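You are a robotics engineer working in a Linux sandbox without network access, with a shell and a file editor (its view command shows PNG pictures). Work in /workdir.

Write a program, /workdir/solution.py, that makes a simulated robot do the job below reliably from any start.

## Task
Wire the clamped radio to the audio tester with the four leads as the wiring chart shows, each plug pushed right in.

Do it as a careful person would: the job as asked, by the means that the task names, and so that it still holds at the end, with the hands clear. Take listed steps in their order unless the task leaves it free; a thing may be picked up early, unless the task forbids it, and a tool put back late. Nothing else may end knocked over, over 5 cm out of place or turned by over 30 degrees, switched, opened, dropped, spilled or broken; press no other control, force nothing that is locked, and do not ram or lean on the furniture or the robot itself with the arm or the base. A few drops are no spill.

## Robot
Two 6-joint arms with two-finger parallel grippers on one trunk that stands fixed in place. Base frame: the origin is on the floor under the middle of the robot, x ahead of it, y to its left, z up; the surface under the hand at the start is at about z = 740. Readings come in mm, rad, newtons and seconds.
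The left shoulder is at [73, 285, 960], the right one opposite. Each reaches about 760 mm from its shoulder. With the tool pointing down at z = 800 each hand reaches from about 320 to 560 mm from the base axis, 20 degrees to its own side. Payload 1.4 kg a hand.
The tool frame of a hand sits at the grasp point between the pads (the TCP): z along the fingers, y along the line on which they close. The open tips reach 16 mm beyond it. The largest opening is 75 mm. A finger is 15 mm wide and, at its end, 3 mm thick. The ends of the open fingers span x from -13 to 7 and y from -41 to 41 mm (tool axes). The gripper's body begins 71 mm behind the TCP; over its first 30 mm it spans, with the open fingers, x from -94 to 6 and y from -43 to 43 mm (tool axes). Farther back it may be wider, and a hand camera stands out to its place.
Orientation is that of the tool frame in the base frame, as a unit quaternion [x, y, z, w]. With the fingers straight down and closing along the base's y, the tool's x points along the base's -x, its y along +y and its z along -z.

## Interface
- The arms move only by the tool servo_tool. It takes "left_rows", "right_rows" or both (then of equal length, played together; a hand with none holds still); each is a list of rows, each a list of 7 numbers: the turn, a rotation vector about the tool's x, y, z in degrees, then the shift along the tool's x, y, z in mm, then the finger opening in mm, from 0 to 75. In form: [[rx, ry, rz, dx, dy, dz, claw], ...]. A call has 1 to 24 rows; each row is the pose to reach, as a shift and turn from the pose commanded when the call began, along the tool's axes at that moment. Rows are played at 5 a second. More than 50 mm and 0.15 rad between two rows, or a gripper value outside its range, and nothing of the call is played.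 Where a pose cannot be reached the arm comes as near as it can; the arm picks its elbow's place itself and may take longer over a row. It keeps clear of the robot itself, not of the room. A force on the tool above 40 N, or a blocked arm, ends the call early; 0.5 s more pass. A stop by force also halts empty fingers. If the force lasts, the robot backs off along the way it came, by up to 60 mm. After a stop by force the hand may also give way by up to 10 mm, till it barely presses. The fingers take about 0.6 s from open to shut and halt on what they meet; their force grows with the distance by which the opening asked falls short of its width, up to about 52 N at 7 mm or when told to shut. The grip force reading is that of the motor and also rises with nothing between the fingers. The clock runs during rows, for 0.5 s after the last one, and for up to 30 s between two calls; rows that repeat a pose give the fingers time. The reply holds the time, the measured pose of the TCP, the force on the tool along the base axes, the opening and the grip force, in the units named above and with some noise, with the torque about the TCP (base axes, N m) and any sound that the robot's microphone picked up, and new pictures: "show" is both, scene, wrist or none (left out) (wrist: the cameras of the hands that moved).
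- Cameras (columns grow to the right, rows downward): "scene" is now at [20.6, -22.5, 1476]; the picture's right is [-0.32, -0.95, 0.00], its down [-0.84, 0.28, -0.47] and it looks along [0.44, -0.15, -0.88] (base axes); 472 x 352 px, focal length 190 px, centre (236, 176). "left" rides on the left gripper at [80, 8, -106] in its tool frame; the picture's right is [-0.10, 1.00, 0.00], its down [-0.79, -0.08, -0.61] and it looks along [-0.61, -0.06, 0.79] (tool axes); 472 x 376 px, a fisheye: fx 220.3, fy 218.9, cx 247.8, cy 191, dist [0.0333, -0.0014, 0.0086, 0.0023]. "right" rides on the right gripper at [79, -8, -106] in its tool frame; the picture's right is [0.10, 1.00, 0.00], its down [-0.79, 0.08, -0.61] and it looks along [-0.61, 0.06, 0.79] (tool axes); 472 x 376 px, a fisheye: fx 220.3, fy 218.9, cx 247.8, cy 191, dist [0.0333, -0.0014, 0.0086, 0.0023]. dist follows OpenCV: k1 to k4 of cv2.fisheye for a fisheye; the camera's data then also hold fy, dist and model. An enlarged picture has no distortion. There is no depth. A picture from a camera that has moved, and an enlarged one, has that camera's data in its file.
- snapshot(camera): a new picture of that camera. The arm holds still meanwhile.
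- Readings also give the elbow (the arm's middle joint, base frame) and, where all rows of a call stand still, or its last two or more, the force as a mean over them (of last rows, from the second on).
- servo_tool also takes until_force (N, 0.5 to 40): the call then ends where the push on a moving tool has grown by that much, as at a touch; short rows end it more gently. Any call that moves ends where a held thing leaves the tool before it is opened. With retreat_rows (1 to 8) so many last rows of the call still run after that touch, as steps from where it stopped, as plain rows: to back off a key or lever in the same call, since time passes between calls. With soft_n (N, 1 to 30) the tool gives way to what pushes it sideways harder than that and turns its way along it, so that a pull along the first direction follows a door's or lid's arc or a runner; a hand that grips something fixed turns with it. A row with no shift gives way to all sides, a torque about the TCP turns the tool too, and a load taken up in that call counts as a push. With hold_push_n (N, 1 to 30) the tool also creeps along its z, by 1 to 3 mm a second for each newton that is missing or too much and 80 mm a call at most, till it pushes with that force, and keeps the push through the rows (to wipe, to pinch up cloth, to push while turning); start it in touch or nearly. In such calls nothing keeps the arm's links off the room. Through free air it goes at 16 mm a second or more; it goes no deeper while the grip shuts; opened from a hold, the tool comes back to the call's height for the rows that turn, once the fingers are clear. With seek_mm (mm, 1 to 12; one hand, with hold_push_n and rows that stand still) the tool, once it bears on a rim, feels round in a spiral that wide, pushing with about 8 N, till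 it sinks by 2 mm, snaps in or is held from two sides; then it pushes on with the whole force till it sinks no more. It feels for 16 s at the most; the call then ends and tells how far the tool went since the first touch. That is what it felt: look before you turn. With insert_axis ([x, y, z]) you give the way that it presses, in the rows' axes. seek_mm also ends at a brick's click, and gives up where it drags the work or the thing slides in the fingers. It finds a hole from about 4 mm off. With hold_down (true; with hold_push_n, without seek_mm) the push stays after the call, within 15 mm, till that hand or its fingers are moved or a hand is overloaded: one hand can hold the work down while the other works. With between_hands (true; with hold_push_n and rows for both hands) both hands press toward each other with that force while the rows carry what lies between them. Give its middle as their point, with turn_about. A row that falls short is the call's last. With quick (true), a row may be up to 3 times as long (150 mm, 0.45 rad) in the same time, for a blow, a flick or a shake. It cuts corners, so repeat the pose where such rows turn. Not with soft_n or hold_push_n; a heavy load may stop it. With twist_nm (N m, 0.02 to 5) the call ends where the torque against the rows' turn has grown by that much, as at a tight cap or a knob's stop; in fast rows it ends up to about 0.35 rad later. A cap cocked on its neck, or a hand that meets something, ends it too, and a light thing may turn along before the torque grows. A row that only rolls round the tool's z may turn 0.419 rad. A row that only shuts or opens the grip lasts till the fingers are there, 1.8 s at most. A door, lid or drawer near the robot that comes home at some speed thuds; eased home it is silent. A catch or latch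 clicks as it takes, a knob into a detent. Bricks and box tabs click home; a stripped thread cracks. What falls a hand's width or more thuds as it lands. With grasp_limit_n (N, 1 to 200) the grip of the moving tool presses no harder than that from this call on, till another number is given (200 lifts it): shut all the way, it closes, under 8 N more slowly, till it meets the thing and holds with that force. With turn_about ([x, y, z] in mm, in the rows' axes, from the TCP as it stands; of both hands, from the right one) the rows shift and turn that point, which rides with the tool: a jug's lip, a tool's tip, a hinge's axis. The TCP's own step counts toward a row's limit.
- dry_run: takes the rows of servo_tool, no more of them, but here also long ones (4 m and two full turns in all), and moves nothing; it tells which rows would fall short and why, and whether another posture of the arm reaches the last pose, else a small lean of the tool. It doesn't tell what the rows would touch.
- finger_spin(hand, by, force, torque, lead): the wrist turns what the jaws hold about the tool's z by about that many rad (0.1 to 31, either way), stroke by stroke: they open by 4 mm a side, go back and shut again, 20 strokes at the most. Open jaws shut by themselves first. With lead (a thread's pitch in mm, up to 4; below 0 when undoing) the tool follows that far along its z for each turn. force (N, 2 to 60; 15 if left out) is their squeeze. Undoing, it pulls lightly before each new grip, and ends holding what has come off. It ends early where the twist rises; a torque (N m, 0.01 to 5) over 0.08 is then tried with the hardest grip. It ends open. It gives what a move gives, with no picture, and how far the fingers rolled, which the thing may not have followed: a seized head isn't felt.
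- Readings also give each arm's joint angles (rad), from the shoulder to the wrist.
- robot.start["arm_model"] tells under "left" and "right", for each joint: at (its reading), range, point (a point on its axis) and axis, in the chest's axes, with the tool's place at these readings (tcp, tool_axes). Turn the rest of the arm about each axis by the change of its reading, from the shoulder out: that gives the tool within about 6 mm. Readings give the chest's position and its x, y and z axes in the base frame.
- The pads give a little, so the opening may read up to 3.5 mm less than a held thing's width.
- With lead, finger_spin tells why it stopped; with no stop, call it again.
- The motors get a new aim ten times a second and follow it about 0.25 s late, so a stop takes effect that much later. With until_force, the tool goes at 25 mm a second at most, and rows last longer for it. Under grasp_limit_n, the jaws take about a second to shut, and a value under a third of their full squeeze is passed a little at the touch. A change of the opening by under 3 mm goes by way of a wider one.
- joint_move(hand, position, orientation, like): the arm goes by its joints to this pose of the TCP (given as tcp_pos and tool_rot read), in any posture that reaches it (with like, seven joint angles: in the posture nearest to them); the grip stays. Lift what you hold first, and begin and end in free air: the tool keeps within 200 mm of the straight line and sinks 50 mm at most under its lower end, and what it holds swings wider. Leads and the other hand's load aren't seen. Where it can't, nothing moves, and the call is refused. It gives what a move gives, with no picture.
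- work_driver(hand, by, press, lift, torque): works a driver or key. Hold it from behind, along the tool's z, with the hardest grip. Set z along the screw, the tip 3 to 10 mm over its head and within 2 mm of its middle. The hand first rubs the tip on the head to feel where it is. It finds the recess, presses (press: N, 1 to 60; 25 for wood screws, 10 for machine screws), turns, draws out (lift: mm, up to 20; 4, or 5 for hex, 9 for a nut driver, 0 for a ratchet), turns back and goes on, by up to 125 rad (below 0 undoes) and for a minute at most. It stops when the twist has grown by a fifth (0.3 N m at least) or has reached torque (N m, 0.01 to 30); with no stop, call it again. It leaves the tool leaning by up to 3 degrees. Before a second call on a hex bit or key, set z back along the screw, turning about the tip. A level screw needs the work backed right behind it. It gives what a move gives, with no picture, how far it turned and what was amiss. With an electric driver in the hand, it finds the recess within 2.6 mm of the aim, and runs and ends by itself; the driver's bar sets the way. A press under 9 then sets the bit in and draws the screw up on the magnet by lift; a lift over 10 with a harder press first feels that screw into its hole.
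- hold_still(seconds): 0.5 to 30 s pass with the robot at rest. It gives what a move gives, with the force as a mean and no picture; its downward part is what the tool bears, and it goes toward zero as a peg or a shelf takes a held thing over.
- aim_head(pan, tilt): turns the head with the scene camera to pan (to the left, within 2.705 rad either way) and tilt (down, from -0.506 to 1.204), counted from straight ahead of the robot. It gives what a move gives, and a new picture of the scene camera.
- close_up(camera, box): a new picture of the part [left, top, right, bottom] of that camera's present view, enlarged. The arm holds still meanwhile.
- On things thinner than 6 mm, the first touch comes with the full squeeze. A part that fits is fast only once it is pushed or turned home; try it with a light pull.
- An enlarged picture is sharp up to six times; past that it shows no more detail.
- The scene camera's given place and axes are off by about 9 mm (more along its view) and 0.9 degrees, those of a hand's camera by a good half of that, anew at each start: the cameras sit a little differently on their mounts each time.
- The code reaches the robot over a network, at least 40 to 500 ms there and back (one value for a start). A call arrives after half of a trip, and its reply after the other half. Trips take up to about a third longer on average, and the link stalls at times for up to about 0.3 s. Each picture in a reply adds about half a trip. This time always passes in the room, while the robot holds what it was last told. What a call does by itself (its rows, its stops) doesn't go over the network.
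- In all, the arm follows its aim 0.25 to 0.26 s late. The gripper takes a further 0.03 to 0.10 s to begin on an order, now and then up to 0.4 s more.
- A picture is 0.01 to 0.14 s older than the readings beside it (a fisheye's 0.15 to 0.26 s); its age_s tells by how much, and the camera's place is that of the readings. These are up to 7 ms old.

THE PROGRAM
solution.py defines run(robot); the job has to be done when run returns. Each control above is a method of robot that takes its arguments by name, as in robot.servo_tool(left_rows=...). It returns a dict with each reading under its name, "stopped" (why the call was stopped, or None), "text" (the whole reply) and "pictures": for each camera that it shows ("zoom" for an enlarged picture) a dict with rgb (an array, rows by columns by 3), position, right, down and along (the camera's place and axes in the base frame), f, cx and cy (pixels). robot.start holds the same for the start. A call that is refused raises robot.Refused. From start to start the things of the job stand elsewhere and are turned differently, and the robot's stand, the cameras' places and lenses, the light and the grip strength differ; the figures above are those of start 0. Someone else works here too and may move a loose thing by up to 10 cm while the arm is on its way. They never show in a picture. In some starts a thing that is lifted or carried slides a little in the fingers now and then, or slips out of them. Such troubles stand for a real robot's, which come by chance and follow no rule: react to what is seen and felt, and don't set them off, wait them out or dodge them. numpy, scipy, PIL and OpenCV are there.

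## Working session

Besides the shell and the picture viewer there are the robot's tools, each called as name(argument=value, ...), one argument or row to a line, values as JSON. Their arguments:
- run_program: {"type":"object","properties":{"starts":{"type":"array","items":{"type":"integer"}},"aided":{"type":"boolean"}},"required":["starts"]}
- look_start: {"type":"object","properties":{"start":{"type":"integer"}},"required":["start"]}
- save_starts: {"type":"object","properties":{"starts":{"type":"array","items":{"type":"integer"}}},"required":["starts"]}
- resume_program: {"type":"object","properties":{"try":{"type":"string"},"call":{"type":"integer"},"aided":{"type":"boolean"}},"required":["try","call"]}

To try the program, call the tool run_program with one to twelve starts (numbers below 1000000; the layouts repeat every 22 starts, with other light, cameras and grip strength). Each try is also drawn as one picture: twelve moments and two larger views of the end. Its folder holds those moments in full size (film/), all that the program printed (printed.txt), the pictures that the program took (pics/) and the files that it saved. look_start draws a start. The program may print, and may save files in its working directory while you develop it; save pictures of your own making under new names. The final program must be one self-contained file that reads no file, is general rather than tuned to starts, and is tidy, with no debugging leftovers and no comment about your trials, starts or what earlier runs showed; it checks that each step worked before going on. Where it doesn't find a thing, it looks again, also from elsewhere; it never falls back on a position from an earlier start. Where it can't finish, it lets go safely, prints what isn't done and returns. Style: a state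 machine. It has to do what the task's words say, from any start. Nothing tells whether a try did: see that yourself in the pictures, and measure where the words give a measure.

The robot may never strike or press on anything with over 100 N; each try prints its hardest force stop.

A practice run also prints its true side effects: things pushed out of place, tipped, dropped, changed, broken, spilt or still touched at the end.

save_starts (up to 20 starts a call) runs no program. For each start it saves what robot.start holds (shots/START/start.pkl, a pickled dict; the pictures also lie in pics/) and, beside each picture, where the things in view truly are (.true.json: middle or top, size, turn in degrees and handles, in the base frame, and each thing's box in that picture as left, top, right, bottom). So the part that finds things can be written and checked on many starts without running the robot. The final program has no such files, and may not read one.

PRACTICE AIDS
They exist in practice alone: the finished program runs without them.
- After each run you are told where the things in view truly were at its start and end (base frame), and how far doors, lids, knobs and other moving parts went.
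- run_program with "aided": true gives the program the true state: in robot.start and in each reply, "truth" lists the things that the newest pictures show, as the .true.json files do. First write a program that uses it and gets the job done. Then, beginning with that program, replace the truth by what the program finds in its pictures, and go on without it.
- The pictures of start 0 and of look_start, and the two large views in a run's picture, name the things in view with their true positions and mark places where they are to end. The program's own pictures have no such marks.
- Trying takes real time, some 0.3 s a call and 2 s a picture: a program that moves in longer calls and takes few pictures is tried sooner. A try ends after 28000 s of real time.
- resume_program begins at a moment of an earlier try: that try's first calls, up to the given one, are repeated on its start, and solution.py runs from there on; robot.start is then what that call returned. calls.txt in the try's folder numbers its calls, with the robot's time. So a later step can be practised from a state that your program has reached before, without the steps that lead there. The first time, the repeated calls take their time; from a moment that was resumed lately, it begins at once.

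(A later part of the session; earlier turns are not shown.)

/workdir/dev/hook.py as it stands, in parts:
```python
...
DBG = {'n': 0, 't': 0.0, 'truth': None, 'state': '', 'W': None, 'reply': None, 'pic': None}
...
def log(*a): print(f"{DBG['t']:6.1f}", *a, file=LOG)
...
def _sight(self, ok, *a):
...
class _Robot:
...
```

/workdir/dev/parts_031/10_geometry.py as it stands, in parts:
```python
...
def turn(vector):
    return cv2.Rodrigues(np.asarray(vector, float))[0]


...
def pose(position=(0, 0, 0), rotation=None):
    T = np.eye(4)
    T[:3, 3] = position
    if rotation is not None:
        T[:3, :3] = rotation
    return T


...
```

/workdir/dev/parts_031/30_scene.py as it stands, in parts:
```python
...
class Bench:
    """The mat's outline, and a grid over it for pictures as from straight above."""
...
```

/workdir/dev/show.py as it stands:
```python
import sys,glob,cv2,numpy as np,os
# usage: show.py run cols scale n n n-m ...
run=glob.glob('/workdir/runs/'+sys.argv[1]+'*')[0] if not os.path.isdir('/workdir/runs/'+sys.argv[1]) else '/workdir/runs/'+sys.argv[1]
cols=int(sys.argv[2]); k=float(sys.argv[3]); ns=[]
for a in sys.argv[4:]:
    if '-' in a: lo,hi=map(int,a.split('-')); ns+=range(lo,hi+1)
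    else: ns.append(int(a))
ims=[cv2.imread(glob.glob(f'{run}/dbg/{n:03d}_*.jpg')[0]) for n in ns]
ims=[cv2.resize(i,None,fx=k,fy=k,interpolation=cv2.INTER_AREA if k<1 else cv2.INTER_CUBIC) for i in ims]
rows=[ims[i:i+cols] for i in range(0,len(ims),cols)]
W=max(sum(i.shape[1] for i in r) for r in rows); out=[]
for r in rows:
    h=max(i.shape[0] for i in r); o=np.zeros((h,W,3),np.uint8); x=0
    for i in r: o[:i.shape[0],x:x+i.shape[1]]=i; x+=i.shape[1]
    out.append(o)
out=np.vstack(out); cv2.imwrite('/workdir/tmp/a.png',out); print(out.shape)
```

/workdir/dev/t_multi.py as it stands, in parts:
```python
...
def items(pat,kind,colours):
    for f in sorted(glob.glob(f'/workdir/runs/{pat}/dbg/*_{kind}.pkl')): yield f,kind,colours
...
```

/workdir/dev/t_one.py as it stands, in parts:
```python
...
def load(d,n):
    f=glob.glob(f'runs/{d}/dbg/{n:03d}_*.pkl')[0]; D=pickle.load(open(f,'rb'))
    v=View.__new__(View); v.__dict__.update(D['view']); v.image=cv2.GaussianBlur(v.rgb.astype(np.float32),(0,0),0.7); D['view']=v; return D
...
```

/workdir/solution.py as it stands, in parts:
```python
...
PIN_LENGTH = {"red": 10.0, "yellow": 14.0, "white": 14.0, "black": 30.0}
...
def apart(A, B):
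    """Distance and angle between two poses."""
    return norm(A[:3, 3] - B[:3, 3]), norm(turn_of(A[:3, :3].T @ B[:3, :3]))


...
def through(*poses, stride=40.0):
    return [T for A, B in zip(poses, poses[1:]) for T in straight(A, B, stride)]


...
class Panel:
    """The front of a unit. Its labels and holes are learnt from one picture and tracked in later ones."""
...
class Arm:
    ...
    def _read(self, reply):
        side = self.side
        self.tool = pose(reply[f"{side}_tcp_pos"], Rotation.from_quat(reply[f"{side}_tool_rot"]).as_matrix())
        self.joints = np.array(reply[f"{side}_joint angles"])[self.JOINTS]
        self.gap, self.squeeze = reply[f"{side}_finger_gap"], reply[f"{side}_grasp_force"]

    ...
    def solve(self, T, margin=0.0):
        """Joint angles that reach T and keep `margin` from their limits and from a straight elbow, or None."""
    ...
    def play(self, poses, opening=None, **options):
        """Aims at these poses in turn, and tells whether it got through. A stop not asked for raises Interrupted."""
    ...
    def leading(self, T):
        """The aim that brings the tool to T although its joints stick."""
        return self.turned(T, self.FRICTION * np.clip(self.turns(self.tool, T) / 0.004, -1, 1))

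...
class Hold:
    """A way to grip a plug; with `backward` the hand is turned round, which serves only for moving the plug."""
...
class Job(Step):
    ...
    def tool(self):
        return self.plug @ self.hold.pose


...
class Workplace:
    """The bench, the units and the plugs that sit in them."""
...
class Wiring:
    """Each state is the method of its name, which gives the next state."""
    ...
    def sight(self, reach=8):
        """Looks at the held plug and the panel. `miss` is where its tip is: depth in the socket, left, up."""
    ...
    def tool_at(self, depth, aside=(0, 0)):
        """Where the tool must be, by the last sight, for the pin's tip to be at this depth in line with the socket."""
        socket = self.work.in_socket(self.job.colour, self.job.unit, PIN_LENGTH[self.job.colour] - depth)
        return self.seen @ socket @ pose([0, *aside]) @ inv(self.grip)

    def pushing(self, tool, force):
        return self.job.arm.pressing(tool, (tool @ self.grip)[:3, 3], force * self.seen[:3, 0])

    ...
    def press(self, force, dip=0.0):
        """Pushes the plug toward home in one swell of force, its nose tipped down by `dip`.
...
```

```bash
cd /workdir; cat > dev/mkexp.py <<'EOF'
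"""usage: mkexp.py RUN START SIGHT_BEFORE_ENTER side body.py : resume experiment from just after ENTER's move"""
import sys, pickle, base64, zlib, glob, subprocess, numpy as np
run, start, n, side, body = sys.argv[1:6]
d = f'/workdir/runs/{run}/dbg'
st = pickle.load(open(f'/workdir/shots/{start}/start.pkl', 'rb'))
st = {k: v for k, v in st.items() if k != 'truth'}
s = pickle.load(open(f'{d}/{int(n):03d}_sight.pkl', 'rb')); s.pop('hidden')
lay = pickle.load(open(max(f for f in glob.glob(d + '/*_layout.pkl') if int(f.split('/')[-1][:3]) < int(n)), 'rb'))
offs = [np.array(l.split('offset')[1].strip(' []\n').split(), float) for l in open(f'/workdir/runs/{run}/log.txt') if '] offset [' in l]
data = dict(start=st, sight=s, panels=pickle.load(open(d + '/panels.pkl', 'rb')), sockets=lay['sockets'], seated=lay['seated'], bench=lay['layout']['bench'], offset=offs[side == 'left'], side=side)
blob = base64.b64encode(zlib.compress(pickle.dumps(data))).decode()
subprocess.run(['bash', 'dev/build.sh', 'dev/hook.py'])
open('solution.py', 'a').write(f'''
import base64, zlib
DATA = pickle.loads(zlib.decompress(base64.b64decode("{blob}")))
def restore(robot):
    R = _Robot(robot); now = R.start; R.start = DATA['start']; W = DBG['W'] = Wiring(R); s = DATA['sight']
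    panels = {{}}
    for k, v in DATA['panels'].items(): panels[k] = Panel(k, v['pose']); panels[k].__dict__.update(v)
    W.work = Workplace(Bench(*DATA['bench']), panels); W.work.sockets = DATA['sockets']; W.work.seated = DATA['seated']
    arm = W.arms[DATA['side'] == 'left']; arm.camera_offset = DATA['offset']
    from types import SimpleNamespace
    W.job = SimpleNamespace(arm=arm, colour=s['colour'], unit=s['name'], hold=Hold(0.6)); W.end = (s['colour'], s['name'])
    W.seen, W.grip, W.first_grip = s['T'], s['grip'], s['grip']
    arm.tool = s['tool']; arm.joints = arm.solve(arm.tool)
    aim = arm.leading(W.tool_at(max(4, PIN_LENGTH[s['colour']] - 16), W.aside)); arm.aim = W.pushing(aim, 3.5); arm.opening = 0.0
    for a in W.arms: a._read(now)
    arm.unsure = False
    return W, arm
''' + open(body).read())
print(len(blob))
EOF
grep -n "class Bench" -B1 -A10 dev/parts/30_scene.py
cat > tmp/exp1.py <<'EOF'
def run(robot):
    W, arm = restore(robot)
    def tell(tag):
        r = DBG['reply']; print(tag, 'F', r[arm.side + '_force'], 'pos', arm.tool[:3, 3], 'snap', arm.heard['snap'], r['stopped'])
    W.sight(); print('miss', W.miss)
    W.press(19); W.sight(); print('miss', W.miss)
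    home = W.tool_at(30)
    for f in (8, 14, 19, 22, 25, 28, 31, 34, 37):
        T = W.pushing(home, f)
        try: arm.play(through(arm.aim, T, stride=30) + [T, T])
        except Interrupted as e: print(e)
        tell(f'f {f} lag {apart(arm.tool, T)}')
        if arm.heard['snap']: break
    arm.play(through(arm.aim, home, stride=20)); W.sight(); print('miss', W.miss)
    for f in (6, 10, 14, 18, 22, 26, 30):
        T = W.pushing(W.tool_at(W.miss[0] - 3), -f)
        try: arm.play(through(arm.aim, T, stride=30) + [T, T])
        except Interrupted as e: print(e)
        tell(f'pull {f} lag {apart(arm.tool, T)} pop {arm.heard["pop"]}')
        W.sight(24); print('miss', W.miss)
        if W.miss[0] < 0: break
EOF
python3 dev/mkexp.py 034_start350 350 138 left tmp/exp1.py
```

```text
2-
3:class Bench:
4-    """The mat's outline, and a grid over it for pictures as from straight above."""
5-    CELL = 1.5
6-
7-    def __init__(self, front, back, right, left):
8-        self.front, self.back, self.right, self.left = front, back, right, left
9-        self.xs = np.arange(min(back, front + 600), front - 40, -self.CELL)
10-        self.ys = np.arange(left + 40, right - 40, -self.CELL)
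11-
12-    def moved(self, offset):
13-        return Bench(self.front + offset[0], self.back + offset[0], self.right + offset[1], self.left + offset[1])
2065620
```

resume_program(
  try="034_start350",
  call=410,
  aided=true,
)

```text
start 350: the program ran to its end; ended at 647 s after 27 calls; force stops 0; side effects: wire black lead a is still touched; picture: runs/036_start350/film.png
truly, at the start (base frame, mm): black lead middle [366.0, 297.0, 741.0]; black plug middle [535.0, 240.0, 747.0], turned -118.0 degrees; black plug middle [506.0, 187.0, 747.0], turned -118.0 degrees; red lead middle [422.0, -190.0, 744.0]; red plug middle [470.0, 56.0, 747.0], turned -5.0 degrees; red plug middle [381.0, -439.0, 747.0], turned 169.0 degrees; yellow lead middle [400.0, -134.0, 743.0]; yellow plug middle [380.0, 82.0, 747.0], turned 5.0 degrees; yellow plug middle [419.0, -350.0, 748.0], turned -175.0 degrees; white lead middle [438.0, -74.0, 743.0]; white plug middle [431.0, 95.0, 747.0], turned -5.0 degrees; white plug middle [449.0, -244.0, 747.0], turned 176.0 degrees
truly, at the end (base frame, mm): black lead middle [300.0, 190.0, 749.0]; black plug middle [377.0, 78.0, 754.0], turned -98.0 degrees; black plug middle [505.0, 188.0, 747.0], turned -102.0 degrees; red lead middle [433.0, -56.0, 769.0]; red plug middle [486.0, 102.0, 786.0], turned -87.0 degrees; red plug middle [486.0, -189.0, 786.0], turned -91.0 degrees; yellow lead middle [390.0, -110.0, 760.0]; yellow plug middle [489.0, -23.0, 786.0], turned -90.0 degrees; yellow plug middle [489.0, -231.0, 786.0], turned -90.0 degrees; white lead middle [408.0, -58.0, 762.0]; white plug middle [489.0, 19.0, 786.0], turned -90.0 degrees; white plug middle [489.0, -147.0, 786.0], turned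 -90.0 degrees; wiring chart middle [764.0, -125.0, 913.0], turned -89.0 degrees
ow the measured one
f 19 lag (np.float64(145.05132994400245), np.float64(0.5187599413476421)) F [0.2, 0.0, -3.1] pos [480.3  70.1 789.2] snap 0 stopped in row 4 (left hand): the arm was blocked; the commanded pose is now the measured one
stopped in row 8 (left hand): the arm was blocked; the commanded pose is now the measured one
f 22 lag (np.float64(167.55064711472974), np.float64(0.5970665142700954)) F [-0.7, -0.5, -3.2] pos [480.4  70.4 789.2] snap 0 stopped in row 8 (left hand): the arm was blocked; the commanded pose is now the measured one
stopped in row 9 (left hand): the arm was blocked; the commanded pose is now the measured one
f 25 lag (np.float64(190.1549056298726), np.float64(0.6682814193498997)) F [-1.2, 0.9, -1.5] pos [480.5  70.2 788.8] snap 0 stopped in row 9 (left hand): the arm was blocked; the commanded pose is now the measured one
stopped in row 10 (left hand): the arm was blocked; the commanded pose is now the measured one
f 28 lag (np.float64(212.34981208753237), np.float64(0.7399764000706998)) F [-0.7, 1.3, -0.8] pos [480.4  69.9 788.9] snap 1 stopped in row 10 (left hand): the arm was blocked; the commanded pose is now the measured one
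miss [27.5 -0.2  2. ]
pull 6 lag (np.float64(45.6965787272498), np.float64(0.16944887600393618)) pop 0 F [4.5, 0.7, 0.9] pos [477.6  67.7 788.5] snap 1 None
miss [27.8  0.1  1.8]
pull 10 lag (np.float64(74.98807597484816), np.float64(0.27118603734935653)) pop 0 F [7.0, 1.1, 2.9] pos [475.3  68.3 787.6] snap 1 None
miss [27.6  0.2  2. ]
stopped in row 4 (left hand): the arm was blocked; the commanded pose is now the measured one
pull 14 lag (np.float64(107.78838277206779), np.float64(0.4022984662372337)) pop 0 F [-2.3, -0.3, -0.2] pos [476.3  67.6 788.7] snap 1 stopped in row 4 (left hand): the arm was blocked; the commanded pose is now the measured one
miss [25.  -0.2  2.1]
pull 18 lag (np.float64(44.434547624765926), np.float64(0.1613608225281598)) pop 1 F [2.9, -0.9, 4.5] pos [391.1  82.3 761.8] snap 1 None
miss [25.  -0.2  2.1]
pull 22 lag (np.float64(63.346911761222906), np.float64(0.2322284823741176)) pop 1 F [3.6, -1.2, 6.0] pos [382.   85.1 763.4] snap 1 None
miss [25.  -0.2  2.1]
pull 26 lag (np.float64(77.7269692190276), np.float64(0.2895454925543087)) pop 1 F [5.4, -1.0, 8.5] pos [368.6  87.9 766. ] snap 1 None
miss [25.  -0.2  2.1]
pull 30 lag (np.float64(93.68345916182162), np.float64(0.3504501897326674)) pop 1 F [7.0, -1.6, 10.6] pos [359.   91.5 766.8] snap 1 None
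miss [25.  -0.2  2.1]
```

```bash
cd /workdir; ls runs | tail -3; sed 's/np.float64//g; s/(left hand): //; s/; the commanded pose is now the measured one//' runs/036_start350/printed.txt | cut -c1-200; cut -c1-150 runs/036_start350/log.txt
```

```text
034_start352
034_start353
036_start350
miss [12.2  0.   0.9]
miss [27.9  0.1  1. ]
f 8 lag ((59.97938251360229), (0.2059161977403849)) F [-9.6, 0.0, -1.8] pos [482.3  69.3 788.9] snap 0 None
f 14 lag ((104.27407123250144), (0.3619780298873286)) F [-13.7, 0.6, -1.5] pos [483.6  68.9 789.6] snap 0 None
stopped in row 4 the arm was blocked
f 19 lag ((145.05132994400245), (0.5187599413476421)) F [0.2, 0.0, -3.1] pos [480.3  70.1 789.2] snap 0 stopped in row 4 the arm was blocked
stopped in row 8 the arm was blocked
f 22 lag ((167.55064711472974), (0.5970665142700954)) F [-0.7, -0.5, -3.2] pos [480.4  70.4 789.2] snap 0 stopped in row 8 the arm was blocked
stopped in row 9 the arm was blocked
f 25 lag ((190.1549056298726), (0.6682814193498997)) F [-1.2, 0.9, -1.5] pos [480.5  70.2 788.8] snap 0 stopped in row 9 the arm was blocked
stopped in row 10 the arm was blocked
f 28 lag ((212.34981208753237), (0.7399764000706998)) F [-0.7, 1.3, -0.8] pos [480.4  69.9 788.9] snap 1 stopped in row 10 the arm was blocked
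miss [27.5 -0.2  2. ]
pull 6 lag ((45.6965787272498), (0.16944887600393618)) pop 0 F [4.5, 0.7, 0.9] pos [477.6  67.7 788.5] snap 1 None
miss [27.8  0.1  1.8]
pull 10 lag ((74.98807597484816), (0.27118603734935653)) pop 0 F [7.0, 1.1, 2.9] pos [475.3  68.3 787.6] snap 1 None
miss [27.6  0.2  2. ]
stopped in row 4 the arm was blocked
pull 14 lag ((107.78838277206779), (0.4022984662372337)) pop 0 F [-2.3, -0.3, -0.2] pos [476.3  67.6 788.7] snap 1 stopped in row 4 the arm was blocked
miss [25.  -0.2  2.1]
pull 18 lag ((44.434547624765926), (0.1613608225281598)) pop 1 F [2.9, -0.9, 4.5] pos [391.1  82.3 761.8] snap 1 None
miss [25.  -0.2  2.1]
pull 22 lag ((63.346911761222906), (0.2322284823741176)) pop 1 F [3.6, -1.2, 6.0] pos [382.   85.1 763.4] snap 1 None
miss [25.  -0.2  2.1]
pull 26 lag ((77.7269692190276), (0.2895454925543087)) pop 1 F [5.4, -1.0, 8.5] pos [368.6  87.9 766. ] snap 1 None
miss [25.  -0.2  2.1]
pull 30 lag ((93.68345916182162), (0.3504501897326674)) pop 1 F [7.0, -1.6, 10.6] pos [359.   91.5 766.8] snap 1 None
miss [25.  -0.2  2.1]
 613.2   sway
 613.2   [1] miss [12.2  0.   0.9] tilt [ 0.5  0.5 -0.7] true 479 62 786 yaw -1 tilt 91
 616.9   [2] miss [27.9  0.1  1. ] tilt [ 0.1 -0.3 -0.1] true 494 61 786 yaw 0 tilt 91
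 622.5   stopped in row 4 (left hand): the arm was blocked; the commanded pose is no
 625.2   stopped in row 8 (left hand): the arm was blocked; the commanded pose is no
 628.2   stopped in row 9 (left hand): the arm was blocked; the commanded pose is no
 631.3   heard snap
 631.3   stopped in row 10 (left hand): the arm was blocked; the commanded pose is n
 632.1   [3] miss [27.5 -0.2  2. ] tilt [-0.2 -0.9 -0. ] true 494 61 786 yaw 0 tilt 90
 634.1   [4] miss [27.8  0.1  1.8] tilt [-0.2 -0.5  0.4] true 494 61 786 yaw 0 tilt 90
 636.1   [5] miss [27.6  0.2  2. ] tilt [-0.1 -0.5  0.6] true 494 61 786 yaw 1 tilt 90
 638.7   stopped in row 4 (left hand): the arm was blocked; the commanded pose is no
 638.7   [6] miss [25.  -0.2  2.1] tilt [ 0.3 -1.2  0.7] true 491 61 786 yaw 1 tilt 90
 641.3   heard pop
 641.3   [7] sight NONE 0
 643.1   [8] sight NONE 0
 644.7   [9] sight NONE 0
 646.3   [10] sight NONE 0
```

```bash
cd /workdir; cat > tmp/exp2.py <<'EOF'
def run(robot):
    W, arm = restore(robot)
    def tell(tag):
        r = DBG['reply']; W.sight(); print(tag, 'snap', arm.heard['snap'], (r['stopped'] or '')[:50], 'miss', W.miss)
    W.sight(); W.press(19); tell('plain')
    def wiggle(force, radius):
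        home = W.tool_at(30)
        tip = lambda a, b: home @ W.grip @ pose(rotation=turn([0, a, b])) @ inv(W.grip)
        up = [W.pushing(home, s * force) for s in (0.25, 0.5, 0.75, 1)]
        ring = [W.pushing(tip(radius * np.sin(a), radius * np.cos(a)), force) for a in np.linspace(0, 2 * np.pi, 9)]
        rows = through(arm.aim, *up, *ring, up[-1], up[1], home, stride=48)
        print('rows', len(rows))
        try: arm.play(rows)
        except Interrupted as e: pass
        tell(f'wiggle {force} {radius}')
    for f, r in ((19, 0.03), (19, 0.06), (22, 0.03), (22, 0.06), (25, 0.03), (25, 0.06), (28, 0.04)):
        wiggle(f, r)
        if arm.heard['snap']: break
    wiggle(19, 0.03)
EOF
python3 dev/mkexp.py 034_start350 350 138 left tmp/exp2.py; grep -n "def through" -B12 -A8 dev/parts/10_geometry.py
```

```text
2065628
65-
66-def lattice(low, high, step=12.0):
67-    return corners(*[np.linspace(a, b, int((b - a) / step) + 2) for a, b in zip(low, high)])
68-
69-
70-def straight(A, B, stride=40.0):
71-    """Poses along the straight way from A to B, without A."""
72-    spin, way = turn_of(B[:3, :3] @ A[:3, :3].T), B[:3, 3] - A[:3, 3]
73-    n = int(max(1, np.ceil(norm(way) / stride), np.ceil(norm(spin) / 0.145)))
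74-    return [pose(A[:3, 3] + way * k / n, turn(spin * k / n) @ A[:3, :3]) for k in range(1, n + 1)]
75-
76-
77:def through(*poses, stride=40.0):
78-    return [T for A, B in zip(poses, poses[1:]) for T in straight(A, B, stride)]
79-
80-
81-def box_gap(points, low, high):
82-    """Signed distance of points from an axis-parallel box."""
83-    d = np.maximum(np.asarray(low) - points, points - np.asarray(high))
84-    return norm(np.maximum(d, 0), axis=-1) + np.minimum(d.max(-1), 0)
85-
```

resume_program(
  try="034_start350",
  call=410,
  aided=true,
)

```text
start 350: the program ran to its end; ended at 661 s after 23 calls; force stops 0; side effects: wire black lead a is still touched; wire red lead is still touched; picture: runs/037_start350/film.png
truly, at the start (base frame, mm): black lead middle [366.0, 297.0, 741.0]; black plug middle [535.0, 240.0, 747.0], turned -118.0 degrees; black plug middle [506.0, 187.0, 747.0], turned -118.0 degrees; red lead middle [422.0, -190.0, 744.0]; red plug middle [470.0, 56.0, 747.0], turned -5.0 degrees; red plug middle [381.0, -439.0, 747.0], turned 169.0 degrees; yellow lead middle [400.0, -134.0, 743.0]; yellow plug middle [380.0, 82.0, 747.0], turned 5.0 degrees; yellow plug middle [419.0, -350.0, 748.0], turned -175.0 degrees; white lead middle [438.0, -74.0, 743.0]; white plug middle [431.0, 95.0, 747.0], turned -5.0 degrees; white plug middle [449.0, -244.0, 747.0], turned 176.0 degrees
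truly, at the end (base frame, mm): black lead middle [344.0, 161.0, 750.0]; black plug middle [495.0, 61.0, 786.0], turned -89.0 degrees; black plug middle [506.0, 187.0, 747.0], turned -117.0 degrees; red lead middle [433.0, -56.0, 771.0]; red plug middle [486.0, 101.0, 786.0], turned -84.0 degrees; red plug middle [486.0, -189.0, 786.0], turned -91.0 degrees; yellow lead middle [390.0, -110.0, 760.0]; yellow plug middle [489.0, -23.0, 786.0], turned -90.0 degrees; yellow plug middle [489.0, -231.0, 786.0], turned -90.0 degrees; white lead middle [408.0, -58.0, 762.0]; white plug middle [489.0, 19.0, 786.0], turned -90.0 degrees; white plug middle [489.0, -147.0, 786.0], turned -90.0 degrees; wiring chart middle [764.0, -125.0, 913.0], turned -89.0 degrees
plain snap 0  miss [27.7 -0.3  1. ]
rows 18
wiggle 19 0.03 snap 0  miss [28.8  0.1  1. ]
rows 18
wiggle 19 0.06 snap 0  miss [28.6  0.2  1.1]
rows 24
wiggle 22 0.03 snap 0  miss [28.3 -0.2  0.8]
rows 24
wiggle 22 0.06 snap 0  miss [28.5 -0.3  1.3]
rows 24
wiggle 25 0.03 snap 0  miss [28.5 -0.3  1.3]
rows 24
wiggle 25 0.06 snap 0  miss [28.6 -0.1  1.6]
rows 24
wiggle 28 0.04 snap 0 stopped in row 11 (left hand): the arm was blocked miss [28.8  1.6  1.4]
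rows 19
wiggle 19 0.03 snap 0  miss [28.8  0.2  2. ]
```

```bash
cd /workdir; ls runs/037_start350/film runs/037_start350/dbg | head -50; python3 dev/show.py 037_start350 2 1.2 1 2 5 9
```

```text
runs/037_start350/dbg:
001_sight.jpg
001_sight.pkl
002_sight.jpg
002_sight.pkl
003_sight.jpg
003_sight.pkl
004_sight.jpg
004_sight.pkl
005_sight.jpg
005_sight.pkl
006_sight.jpg
006_sight.pkl
007_sight.jpg
007_sight.pkl
008_sight.jpg
008_sight.pkl
009_sight.jpg
009_sight.pkl
010_sight.jpg
010_sight.pkl

runs/037_start350/film:
00_608s.png
01_608s.png
02_608s.png
03_645s.png
04_645s.png
05_645s.png
06_645s.png
07_645s.png
08_645s.png
09_661s.png
10_661s.png
11_661s.png
(1132, 1132, 3)
```

View /workdir/tmp/a.png

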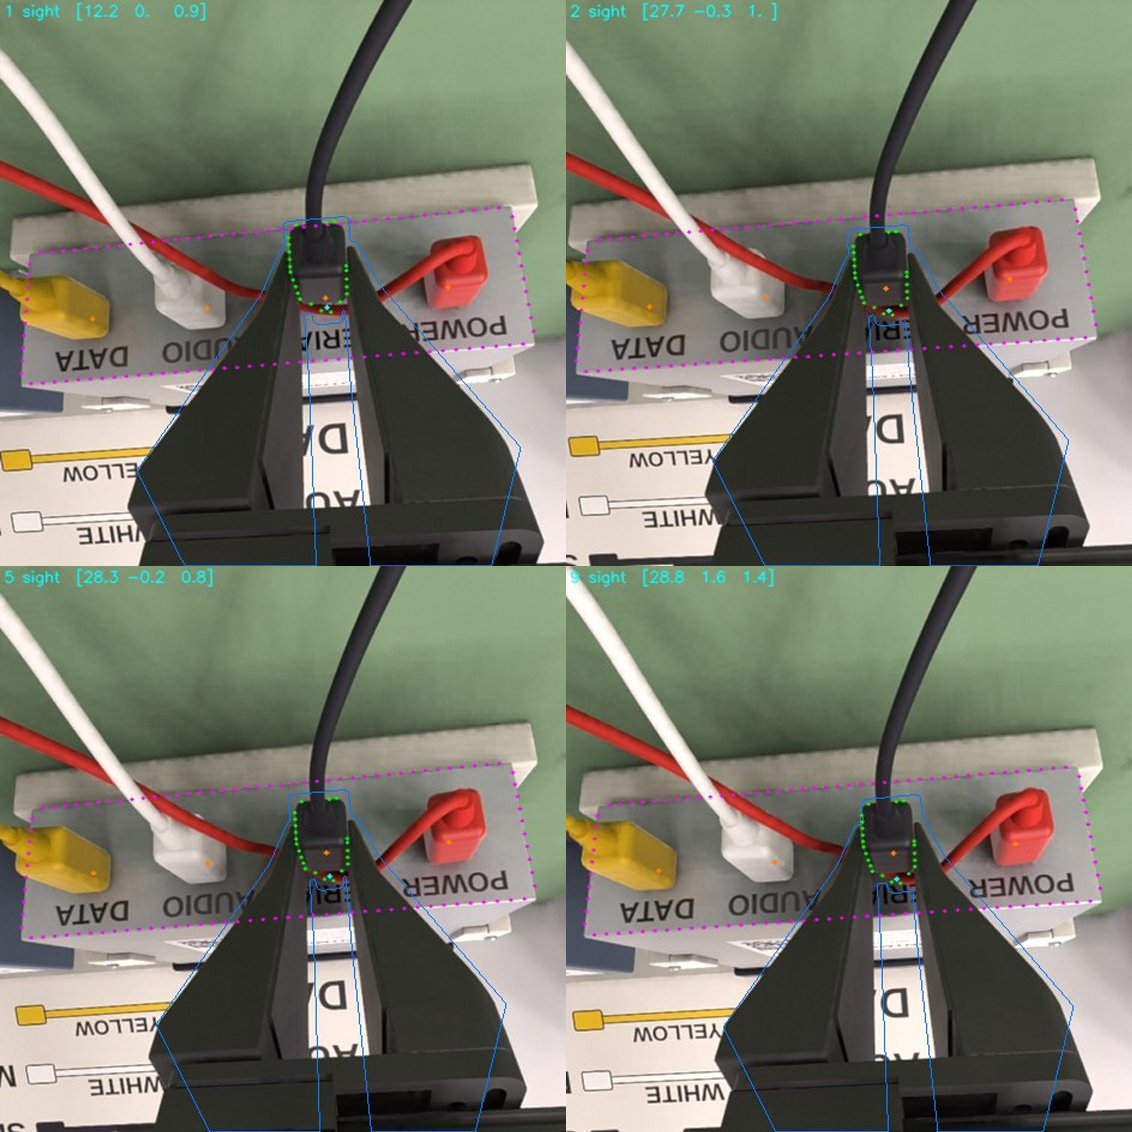

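View /workdir/runs/037_start350/film.png

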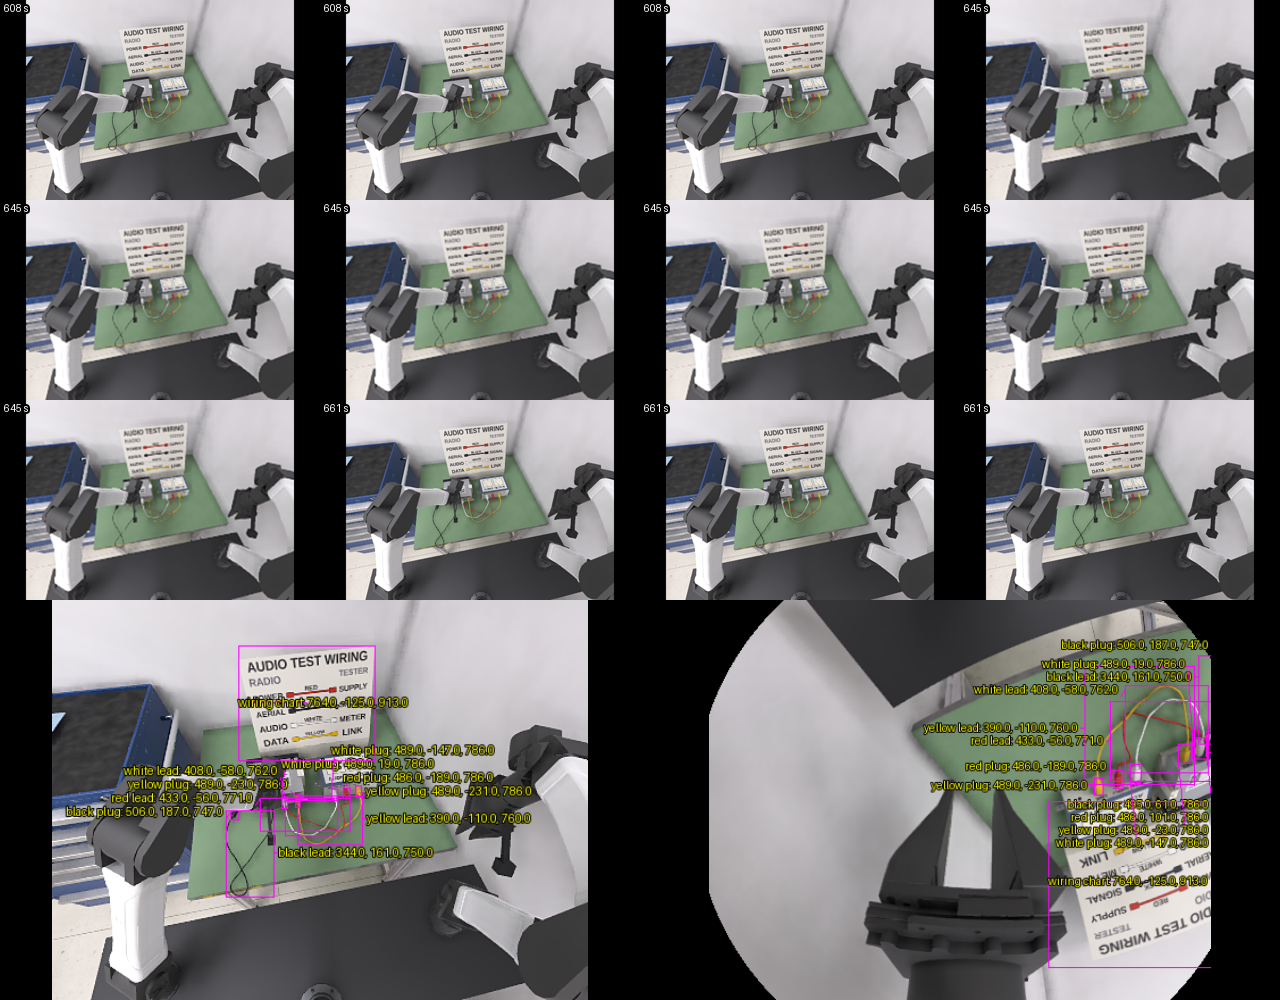

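```bash
cd /workdir; python3 dev/show.py 034_start350 4 0.8 135 136 137 138 139 140 149 150 151 152 153 154
```

```text
(1134, 1512, 3)
```

View /workdir/tmp/a.png

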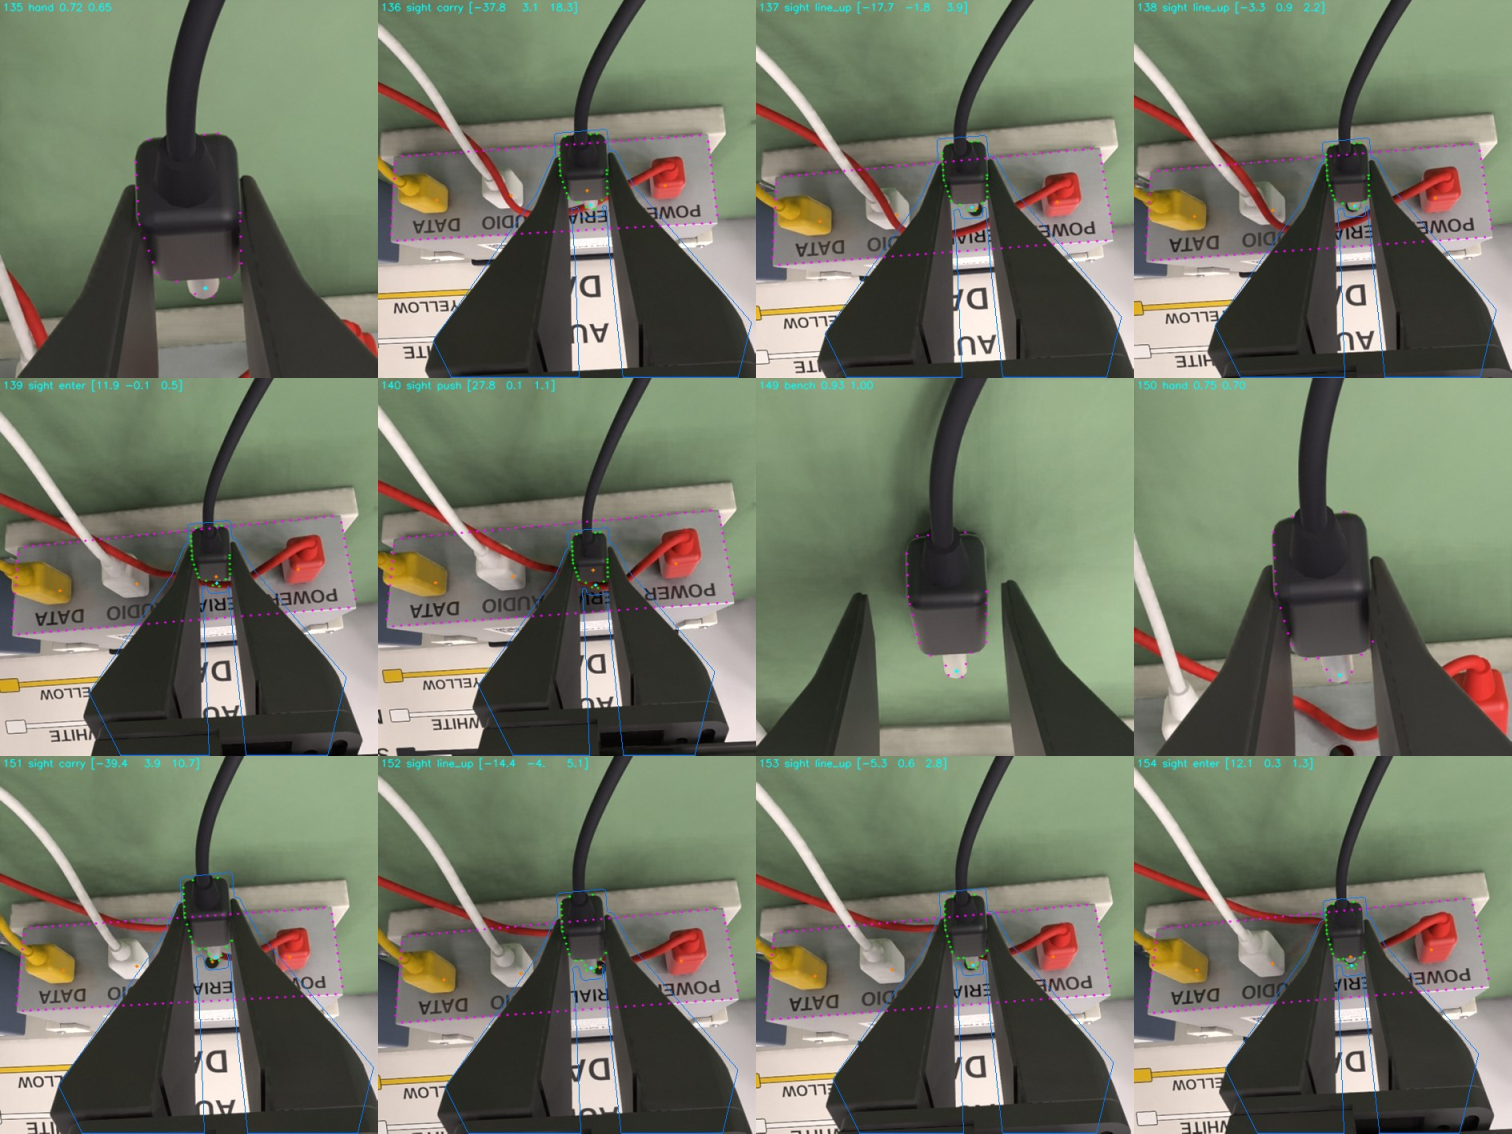

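```bash
cd /workdir; bash dev/brief.sh 034_start332 | tail -5; bash dev/brief.sh 034_start339 | tail -5; grep -n "miss\|PUSH\|BACK\|snap\| hand " runs/034_start332/log.txt | tail -48 | cut -c1-130 | awk '{print $2,$3,$4,$5,$6,$7,$8}' | tr '\n' ';'
```

```text
439.1 [69] red left -> radio lean 20 roll 0 at [357.3  65.9] 6 |~bb~b h...E~.P*.. OK
505.6 [82] black left -> radio lean 20 roll 21 at [522.3 230.9] -24 |bbbb shut 17.6 11.3 h....E.P*.~~~. OK
571.8 [95] black left -> tester RELAY lean 35 roll 0 spot [ 377.8 -137.1] 0 at [498.3 175.4] -24 |b~~~b~~~b laid
629.3 [99] black right -> tester lean 30 roll 0 at [ 391.8 -127.6] -18 |bbb h...E.P. [stop].. [stop]. [stop].< h...E.P... [stop]. [stop].< h...E.P...* [stop].. OK r1.0 r1.0 b1.0 b1.0 y1.0 y1.0 w1.0 w1.0
758.4 END seated 8 rounds 12 calls 461 pics 197 real 1520 cpu 180
551.5 [107] black left -> radio lean 35 roll 0 at [484.6 268.5] 24 |b~bb h....E.P.*.. OK
617.9 [120] black left -> tester RELAY lean 25 roll -7 spot [ 286.6 -250.5] -74 at [505.6 211.5] 24 |bbb laid
662.3 [124] black right -> tester lean 20 roll -14 at [ 283.6 -192. ] -84 |bbbb shut 16.8 8.3 h~...E.P. [stop]. [stop]. [stop]. [stop].<~ h...E.P [stop]. [stop]. [stop]. [stop]. [stop].< [stop] !!carry stopped in row 4 (right hand): the force on the t
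771.1 [149] black right -> tester lean 20 roll -7 at [ 334.6 -277.5] -36 |bbb h...E.P.* [stop].. OK r1.0 b1.0 y1.0 w1.0 y1.0 r1.0 b1.0 w1.0
826.7 END seated 8 rounds 15 calls 509 pics 218 real 1628 cpu 204
492.5 [80] miss [12.3 -0.7 0. ];496.5 [81] miss [12.7 -0.2 -0.2] tilt;535.2 [87] hand q 0.77 0.81 at;536.6 [88] miss [-27.5 16.8 -5.6] tilt;539.2 [89] miss [-16.4 -1.8 -0.2] tilt;541.1 [90] miss [-6.9 -0.5 4.6] tilt;542.5 [91] miss [-4.7 -0.9 2.3] tilt;545.7 [92] miss [12.2 0.5 0.4] tilt;545.7 PUSH     ;549.5 heard snap    ;549.5 [93] miss [30.1 -0. 0.5] tilt;562.2 [94] miss [31. 1.4 0.4] tilt;655.5 [103] hand q 0.56 0.64 at;657.2 [104] miss [-27.9 -1.2 4.7] tilt;659.5 [105] miss [-16.3 0.9 1.7] tilt;661.1 [106] miss [-6.3 1.8 1.3] tilt;664.5 [107] miss [13.2 0.6 0.3] tilt;664.5 PUSH     ;668.8 [108] miss [21.7 0.7 -0.9] tilt;672.2 [109] miss [25.1 0.5 0.4] tilt;676.6 [110] miss [25.2 1. -2.4] tilt;680.0 [111] miss [31. 0.9 3.8] tilt;683.5 [112] miss [30.1 0.5 -4.6] tilt;683.5 BACK_OFF     ;687.2 [113] hand q 0.57 0.72 at;689.1 [114] miss [-30.9 -4.1 1.2] tilt;691.3 [115] miss [-16.4 -0.2 2.8] tilt;692.9 [116] miss [-6.1 -0.1 3.5] tilt;696.3 [117] miss [10.2 0.6 -1.5] tilt;696.3 PUSH     ;700.5 [118] miss [27.5 0.8 -1.8] tilt;705.0 [119] miss [30.4 0.5 -0.8] tilt;709.5 [120] miss [29.9 0.5 -1.9] tilt;712.9 [121] miss [32.1 0.6 3.9] tilt;716.2 [122] miss [28.9 0.4 -1.5] tilt;716.2 BACK_OFF     ;719.7 [123] hand q 0.68 0.79 at;721.6 [124] miss [-33.3 -1.8 -1.2] tilt;723.9 [125] miss [-15.7 0.4 0.4] tilt;725.5 [126] miss [-6. 2. -0.6] tilt;728.9 [127] miss [13.9 0.4 -1.9] tilt;728.9 PUSH     ;733.2 [128] miss [31.7 0.2 -2. ];737.6 [129] miss [33.4 0.7 -0.7] tilt;742.0 [130] miss [32.7 0.4 -1.7] tilt;745.5 heard snap    ;745.5 [131] miss [34.2 0.3 4. ];749.8 [132] miss [34.8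 0.2 1.6] tilt;
```

```bash
cd /workdir; python3 dev/show.py 034_start332 4 0.8 103 104 106 108 111 118 123 132; cp tmp/a.png tmp/b.png; grep "miss\| hand " runs/034_start339/log.txt | awk '$1>670 && $1<775 {print $2,$3,$4,$5,$6,$7}' | tr '\n' ';'; python3 dev/show.py 034_start339 4 0.8 129 130 132 134 136 140 143 146
```

```text
(756, 1512, 3)
[129] hand q 0.73 0.68 at;[130] miss [-31.2 3.7 -1.9] tilt;[131] miss [-11.7 0.2 5.6] tilt;[132] miss [-5.6 -0.3 2.4] tilt;[133] miss [ 9.7 0. -0.6];[134] miss [27.1 0.5 -0.4] tilt;[135] miss [28.2 0.1 1. ];[136] miss [28.6 0.5 -1. ];[137] miss [28.1 0.8 3.8] tilt;[138] miss [28.6 0.6 -3.1] tilt;[139] hand q 0.46 0.52 at;[140] miss [-30.9 0.2 1.6] tilt;[141] miss [-15.3 1. 3.5] tilt;[142] miss [-7.2 -0.7 3.2] tilt;[143] miss [12.5 -0.1 2.5] tilt;[144] miss [13.3 0.1 2.1] tilt;[145] miss [20.1 0.5 2.5] tilt;[146] miss [19.4 -0.1 -2. ];[147] miss [12.5 0.4 2. ];[148] miss [16.6 0.3 -2.2] tilt;(756, 1512, 3)
```

View /workdir/tmp/b.png

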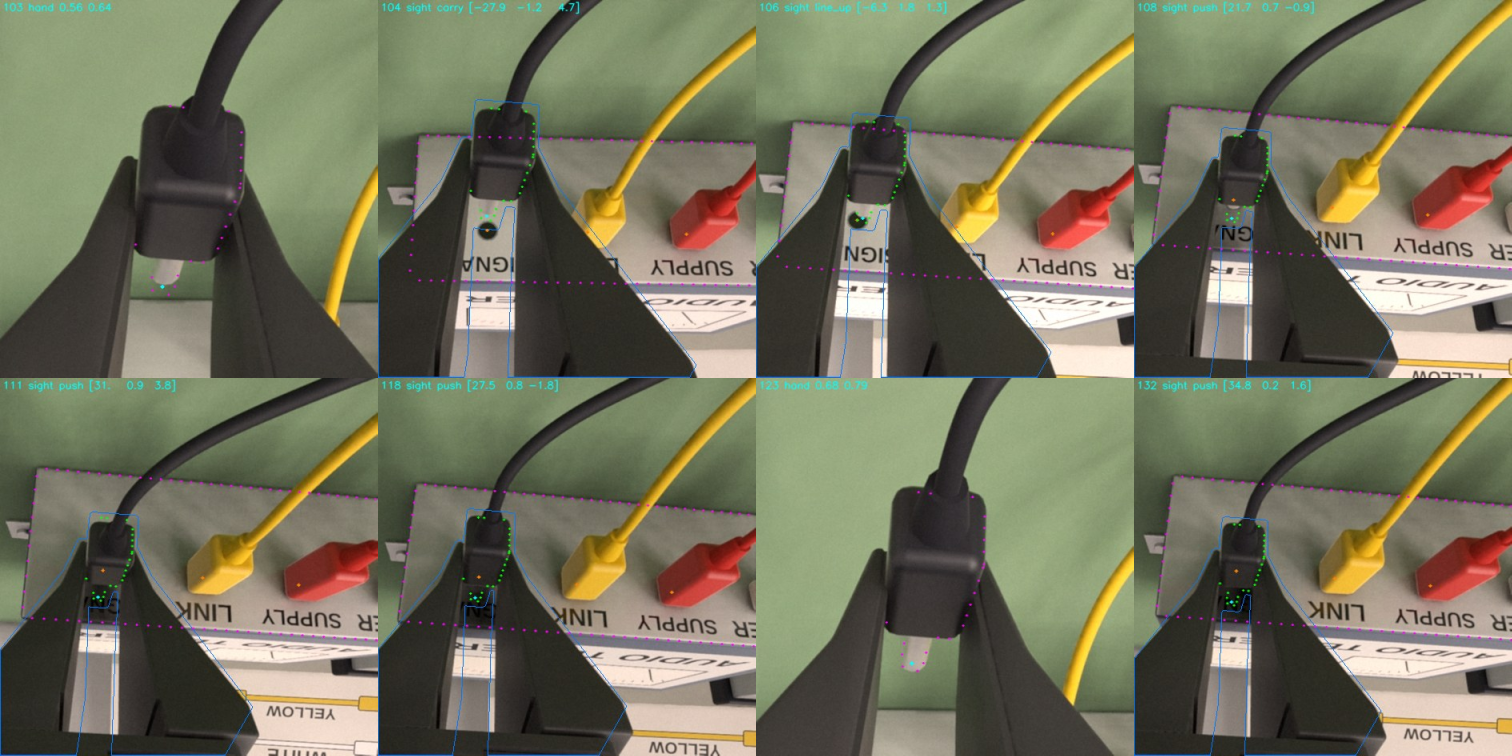

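View /workdir/tmp/a.png

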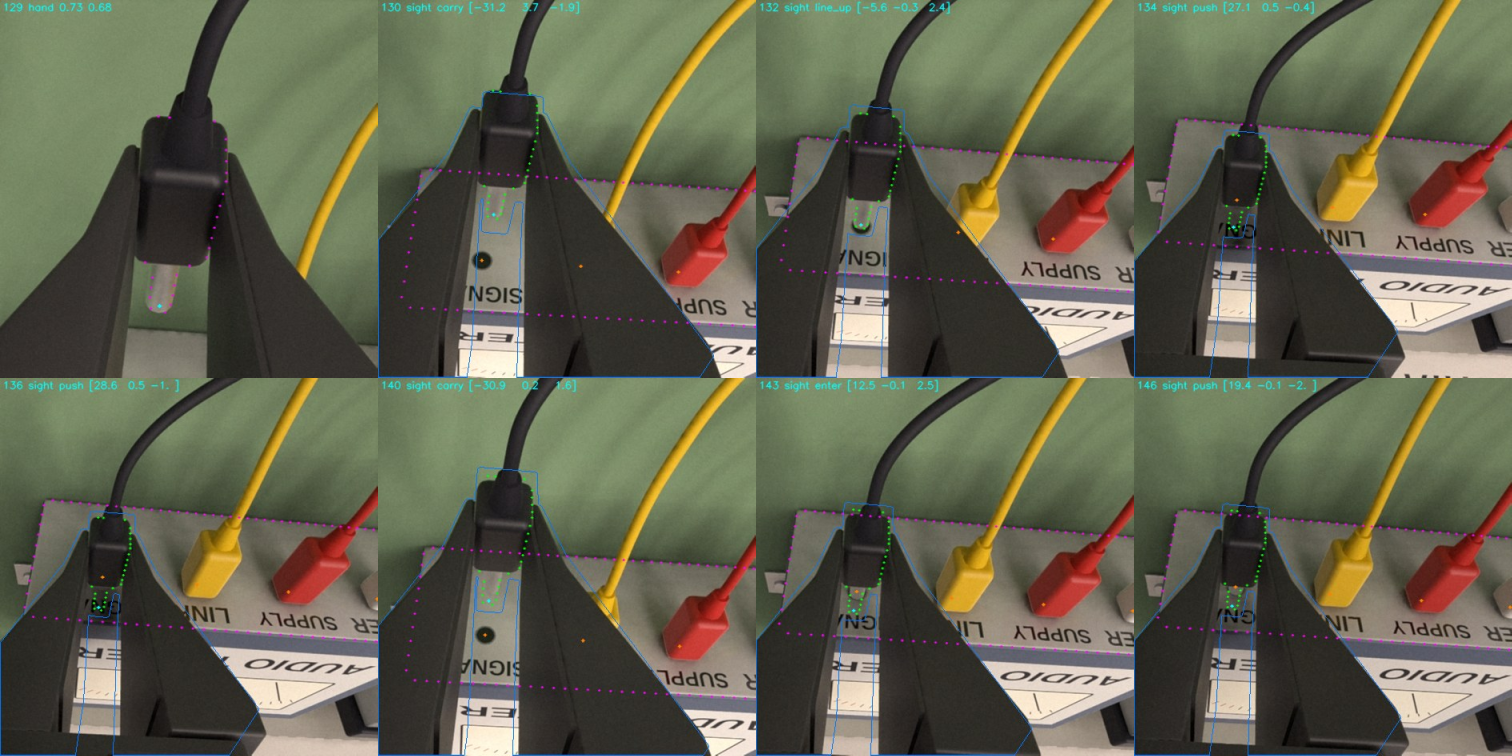

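```bash
cd /workdir/dev; python3 t_fing.py 029 030 031 034
```

```text
finger gap -9 0 3 true short mean -1.00 min -2 n<=-2: 1
finger gap 0 1 6 true short mean 0.00 min 0 n<=-2: 0
finger gap 1 2 3 true short mean 0.00 min 0 n<=-2: 0
finger gap 2 3 11 true short mean -0.09 min -1 n<=-2: 0
finger gap 3 4 20 true short mean 0.00 min 0 n<=-2: 0
finger gap 4 6 57 true short mean -0.16 min -2 n<=-2: 1
finger gap 6 9 172 true short mean -0.21 min -1 n<=-2: 0
finger gap 9 30 112 true short mean -0.19 min -2 n<=-2: 1
029_start163 92 black RELEASE 0.3 0.0 2.6
029_start304 23 white RELEASE 11.1 -2.0 -0.8
029_start307 89 black RELEASE -1.0 -1.0 4.5
030_start310 94 black RELEASE 1.2 0.0 1.2
030_start310 109 black RELEASE 0.8 0.0 1.4
031_start320 120 black RELEASE 1.7 0.0 1.8
031_start327 120 black RELEASE -0.4 0.0 3.5
031_start329 123 black BACK_OFF 7.3 -3.0 -0.8
031_start331 134 black RELEASE 0.3 0.0 1.7
034_start332 94 black RELEASE 0.4 0.0 1.0
034_start332 112 black BACK_OFF -0.8 -7.0 0.1
034_start332 122 black BACK_OFF -1.1 -5.0 -1.1
034_start332 132 black RELEASE -1.0 -2.0 4.8
034_start339 138 black BACK_OFF 3.5 -4.0 -1.4
034_start349 87 black RELEASE 1.5 0.0 2.2
034_start350 144 black BACK_OFF 9.4 -3.0 -2.3
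034_start350 159 black BACK_OFF 9.0 -3.0 -2.4
034_start350 173 black BACK_OFF 10.1 -2.0 -2.7
034_start350 206 black BACK_OFF 8.8 -3.0 -1.4
034_start350 220 black BACK_OFF 5.9 -3.0 -1.6
034_start350 248 black RELEASE 4.8 -2.0 0.0
034_start351 80 red RELEASE 0.7 0.0 1.2
034_start351 95 black RELEASE 0.7 0.0 1.4
```

```bash
cd /workdir; python3 - <<'EOF'
import cv2, glob, numpy as np
L=[('029_start304',23),('031_start329',123),('034_start350',248),('034_start339',138),('034_start350',173),('034_start350',220)]
ims=[cv2.resize(cv2.imread(glob.glob(f'runs/{r}/dbg/{n:03d}_*.jpg')[0]),(520,520)) for r,n in L]
cv2.imwrite('tmp/a.png',np.vstack([np.hstack(ims[:3]),np.hstack(ims[3:])]))
EOF
grep -B8 -A3 "\[23\] miss" runs/029_start304/log.txt | cut -c1-130; grep -B4 -A3 "\[248\] miss" runs/034_start350/log.txt | cut -c1-130
```

```text
 109.5   [18] hand  q 0.78 0.84 at [ 402.5 -130.8  822.7] 1 rel [ 0.9 -0.2 -0.5  0.   2.9  0. ] [ 0.3 -0.2] true 405 -127 824 yaw 
 111.1   [19] miss [-32.9  -0.9   7.9] tilt [ 2.   0.5 -2.4] true 441 -130 793 yaw -2 tilt 93
 113.3   [20] miss [-15.3   3.6   4.2] tilt [ 0.3 -0.5 -0. ] true 458 -127 789 yaw 0 tilt 94
 114.8   [21] miss [-9.2 -0.6 -0.6] tilt [-0.2  0.1  0.3] true 466 -132 784 yaw 0 tilt 93
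 114.8 ENTER
 117.4   [22] miss [ 4.5 -0.2 -0.5] tilt [-0.2  0.1 -0.1] true 479 -131 785 yaw 0 tilt 93
 117.4 PUSH
 121.0   heard snap
 121.0   [23] miss [13.2 -0.1 -0.7] tilt [0.1 0.  0.2] true 487 -131 785 yaw 0 tilt 93
 121.0 RELEASE
 129.4 [24] JOB yellow right -> tester cost 13.5 lean 30 roll 0 at [ 398.5 -496.5] -84 true 400 -497 747 yaw -86 tilt 90
 143.1   [25] bench  q 0.92 0.98 at [ 394.9 -488.9  745.3] -85 rel [-11.1  -7.9 -69.1  -4.4   3.7  -1.1]  true 400 -497 747 yaw -8
1067.5 PUSH
1071.8   [246] miss [20.   0.3 -0.1] tilt [ 0.3  1.7 -0. ] true 485 -273 788 yaw 0 tilt 86
1076.2   heard snap
1076.2   [247] miss [30.2 -0.4 -0.4] tilt [0.5 0.4 0.1] true 495 -273 787 yaw 0 tilt 88
1080.6   [248] miss [30.  -0.  -0.7] tilt [0.5 0.8 0.2] true 495 -273 786 yaw 0 tilt 89
1080.6 RELEASE
1088.1 INSPECT
1088.1   presence red tester 1.0
```

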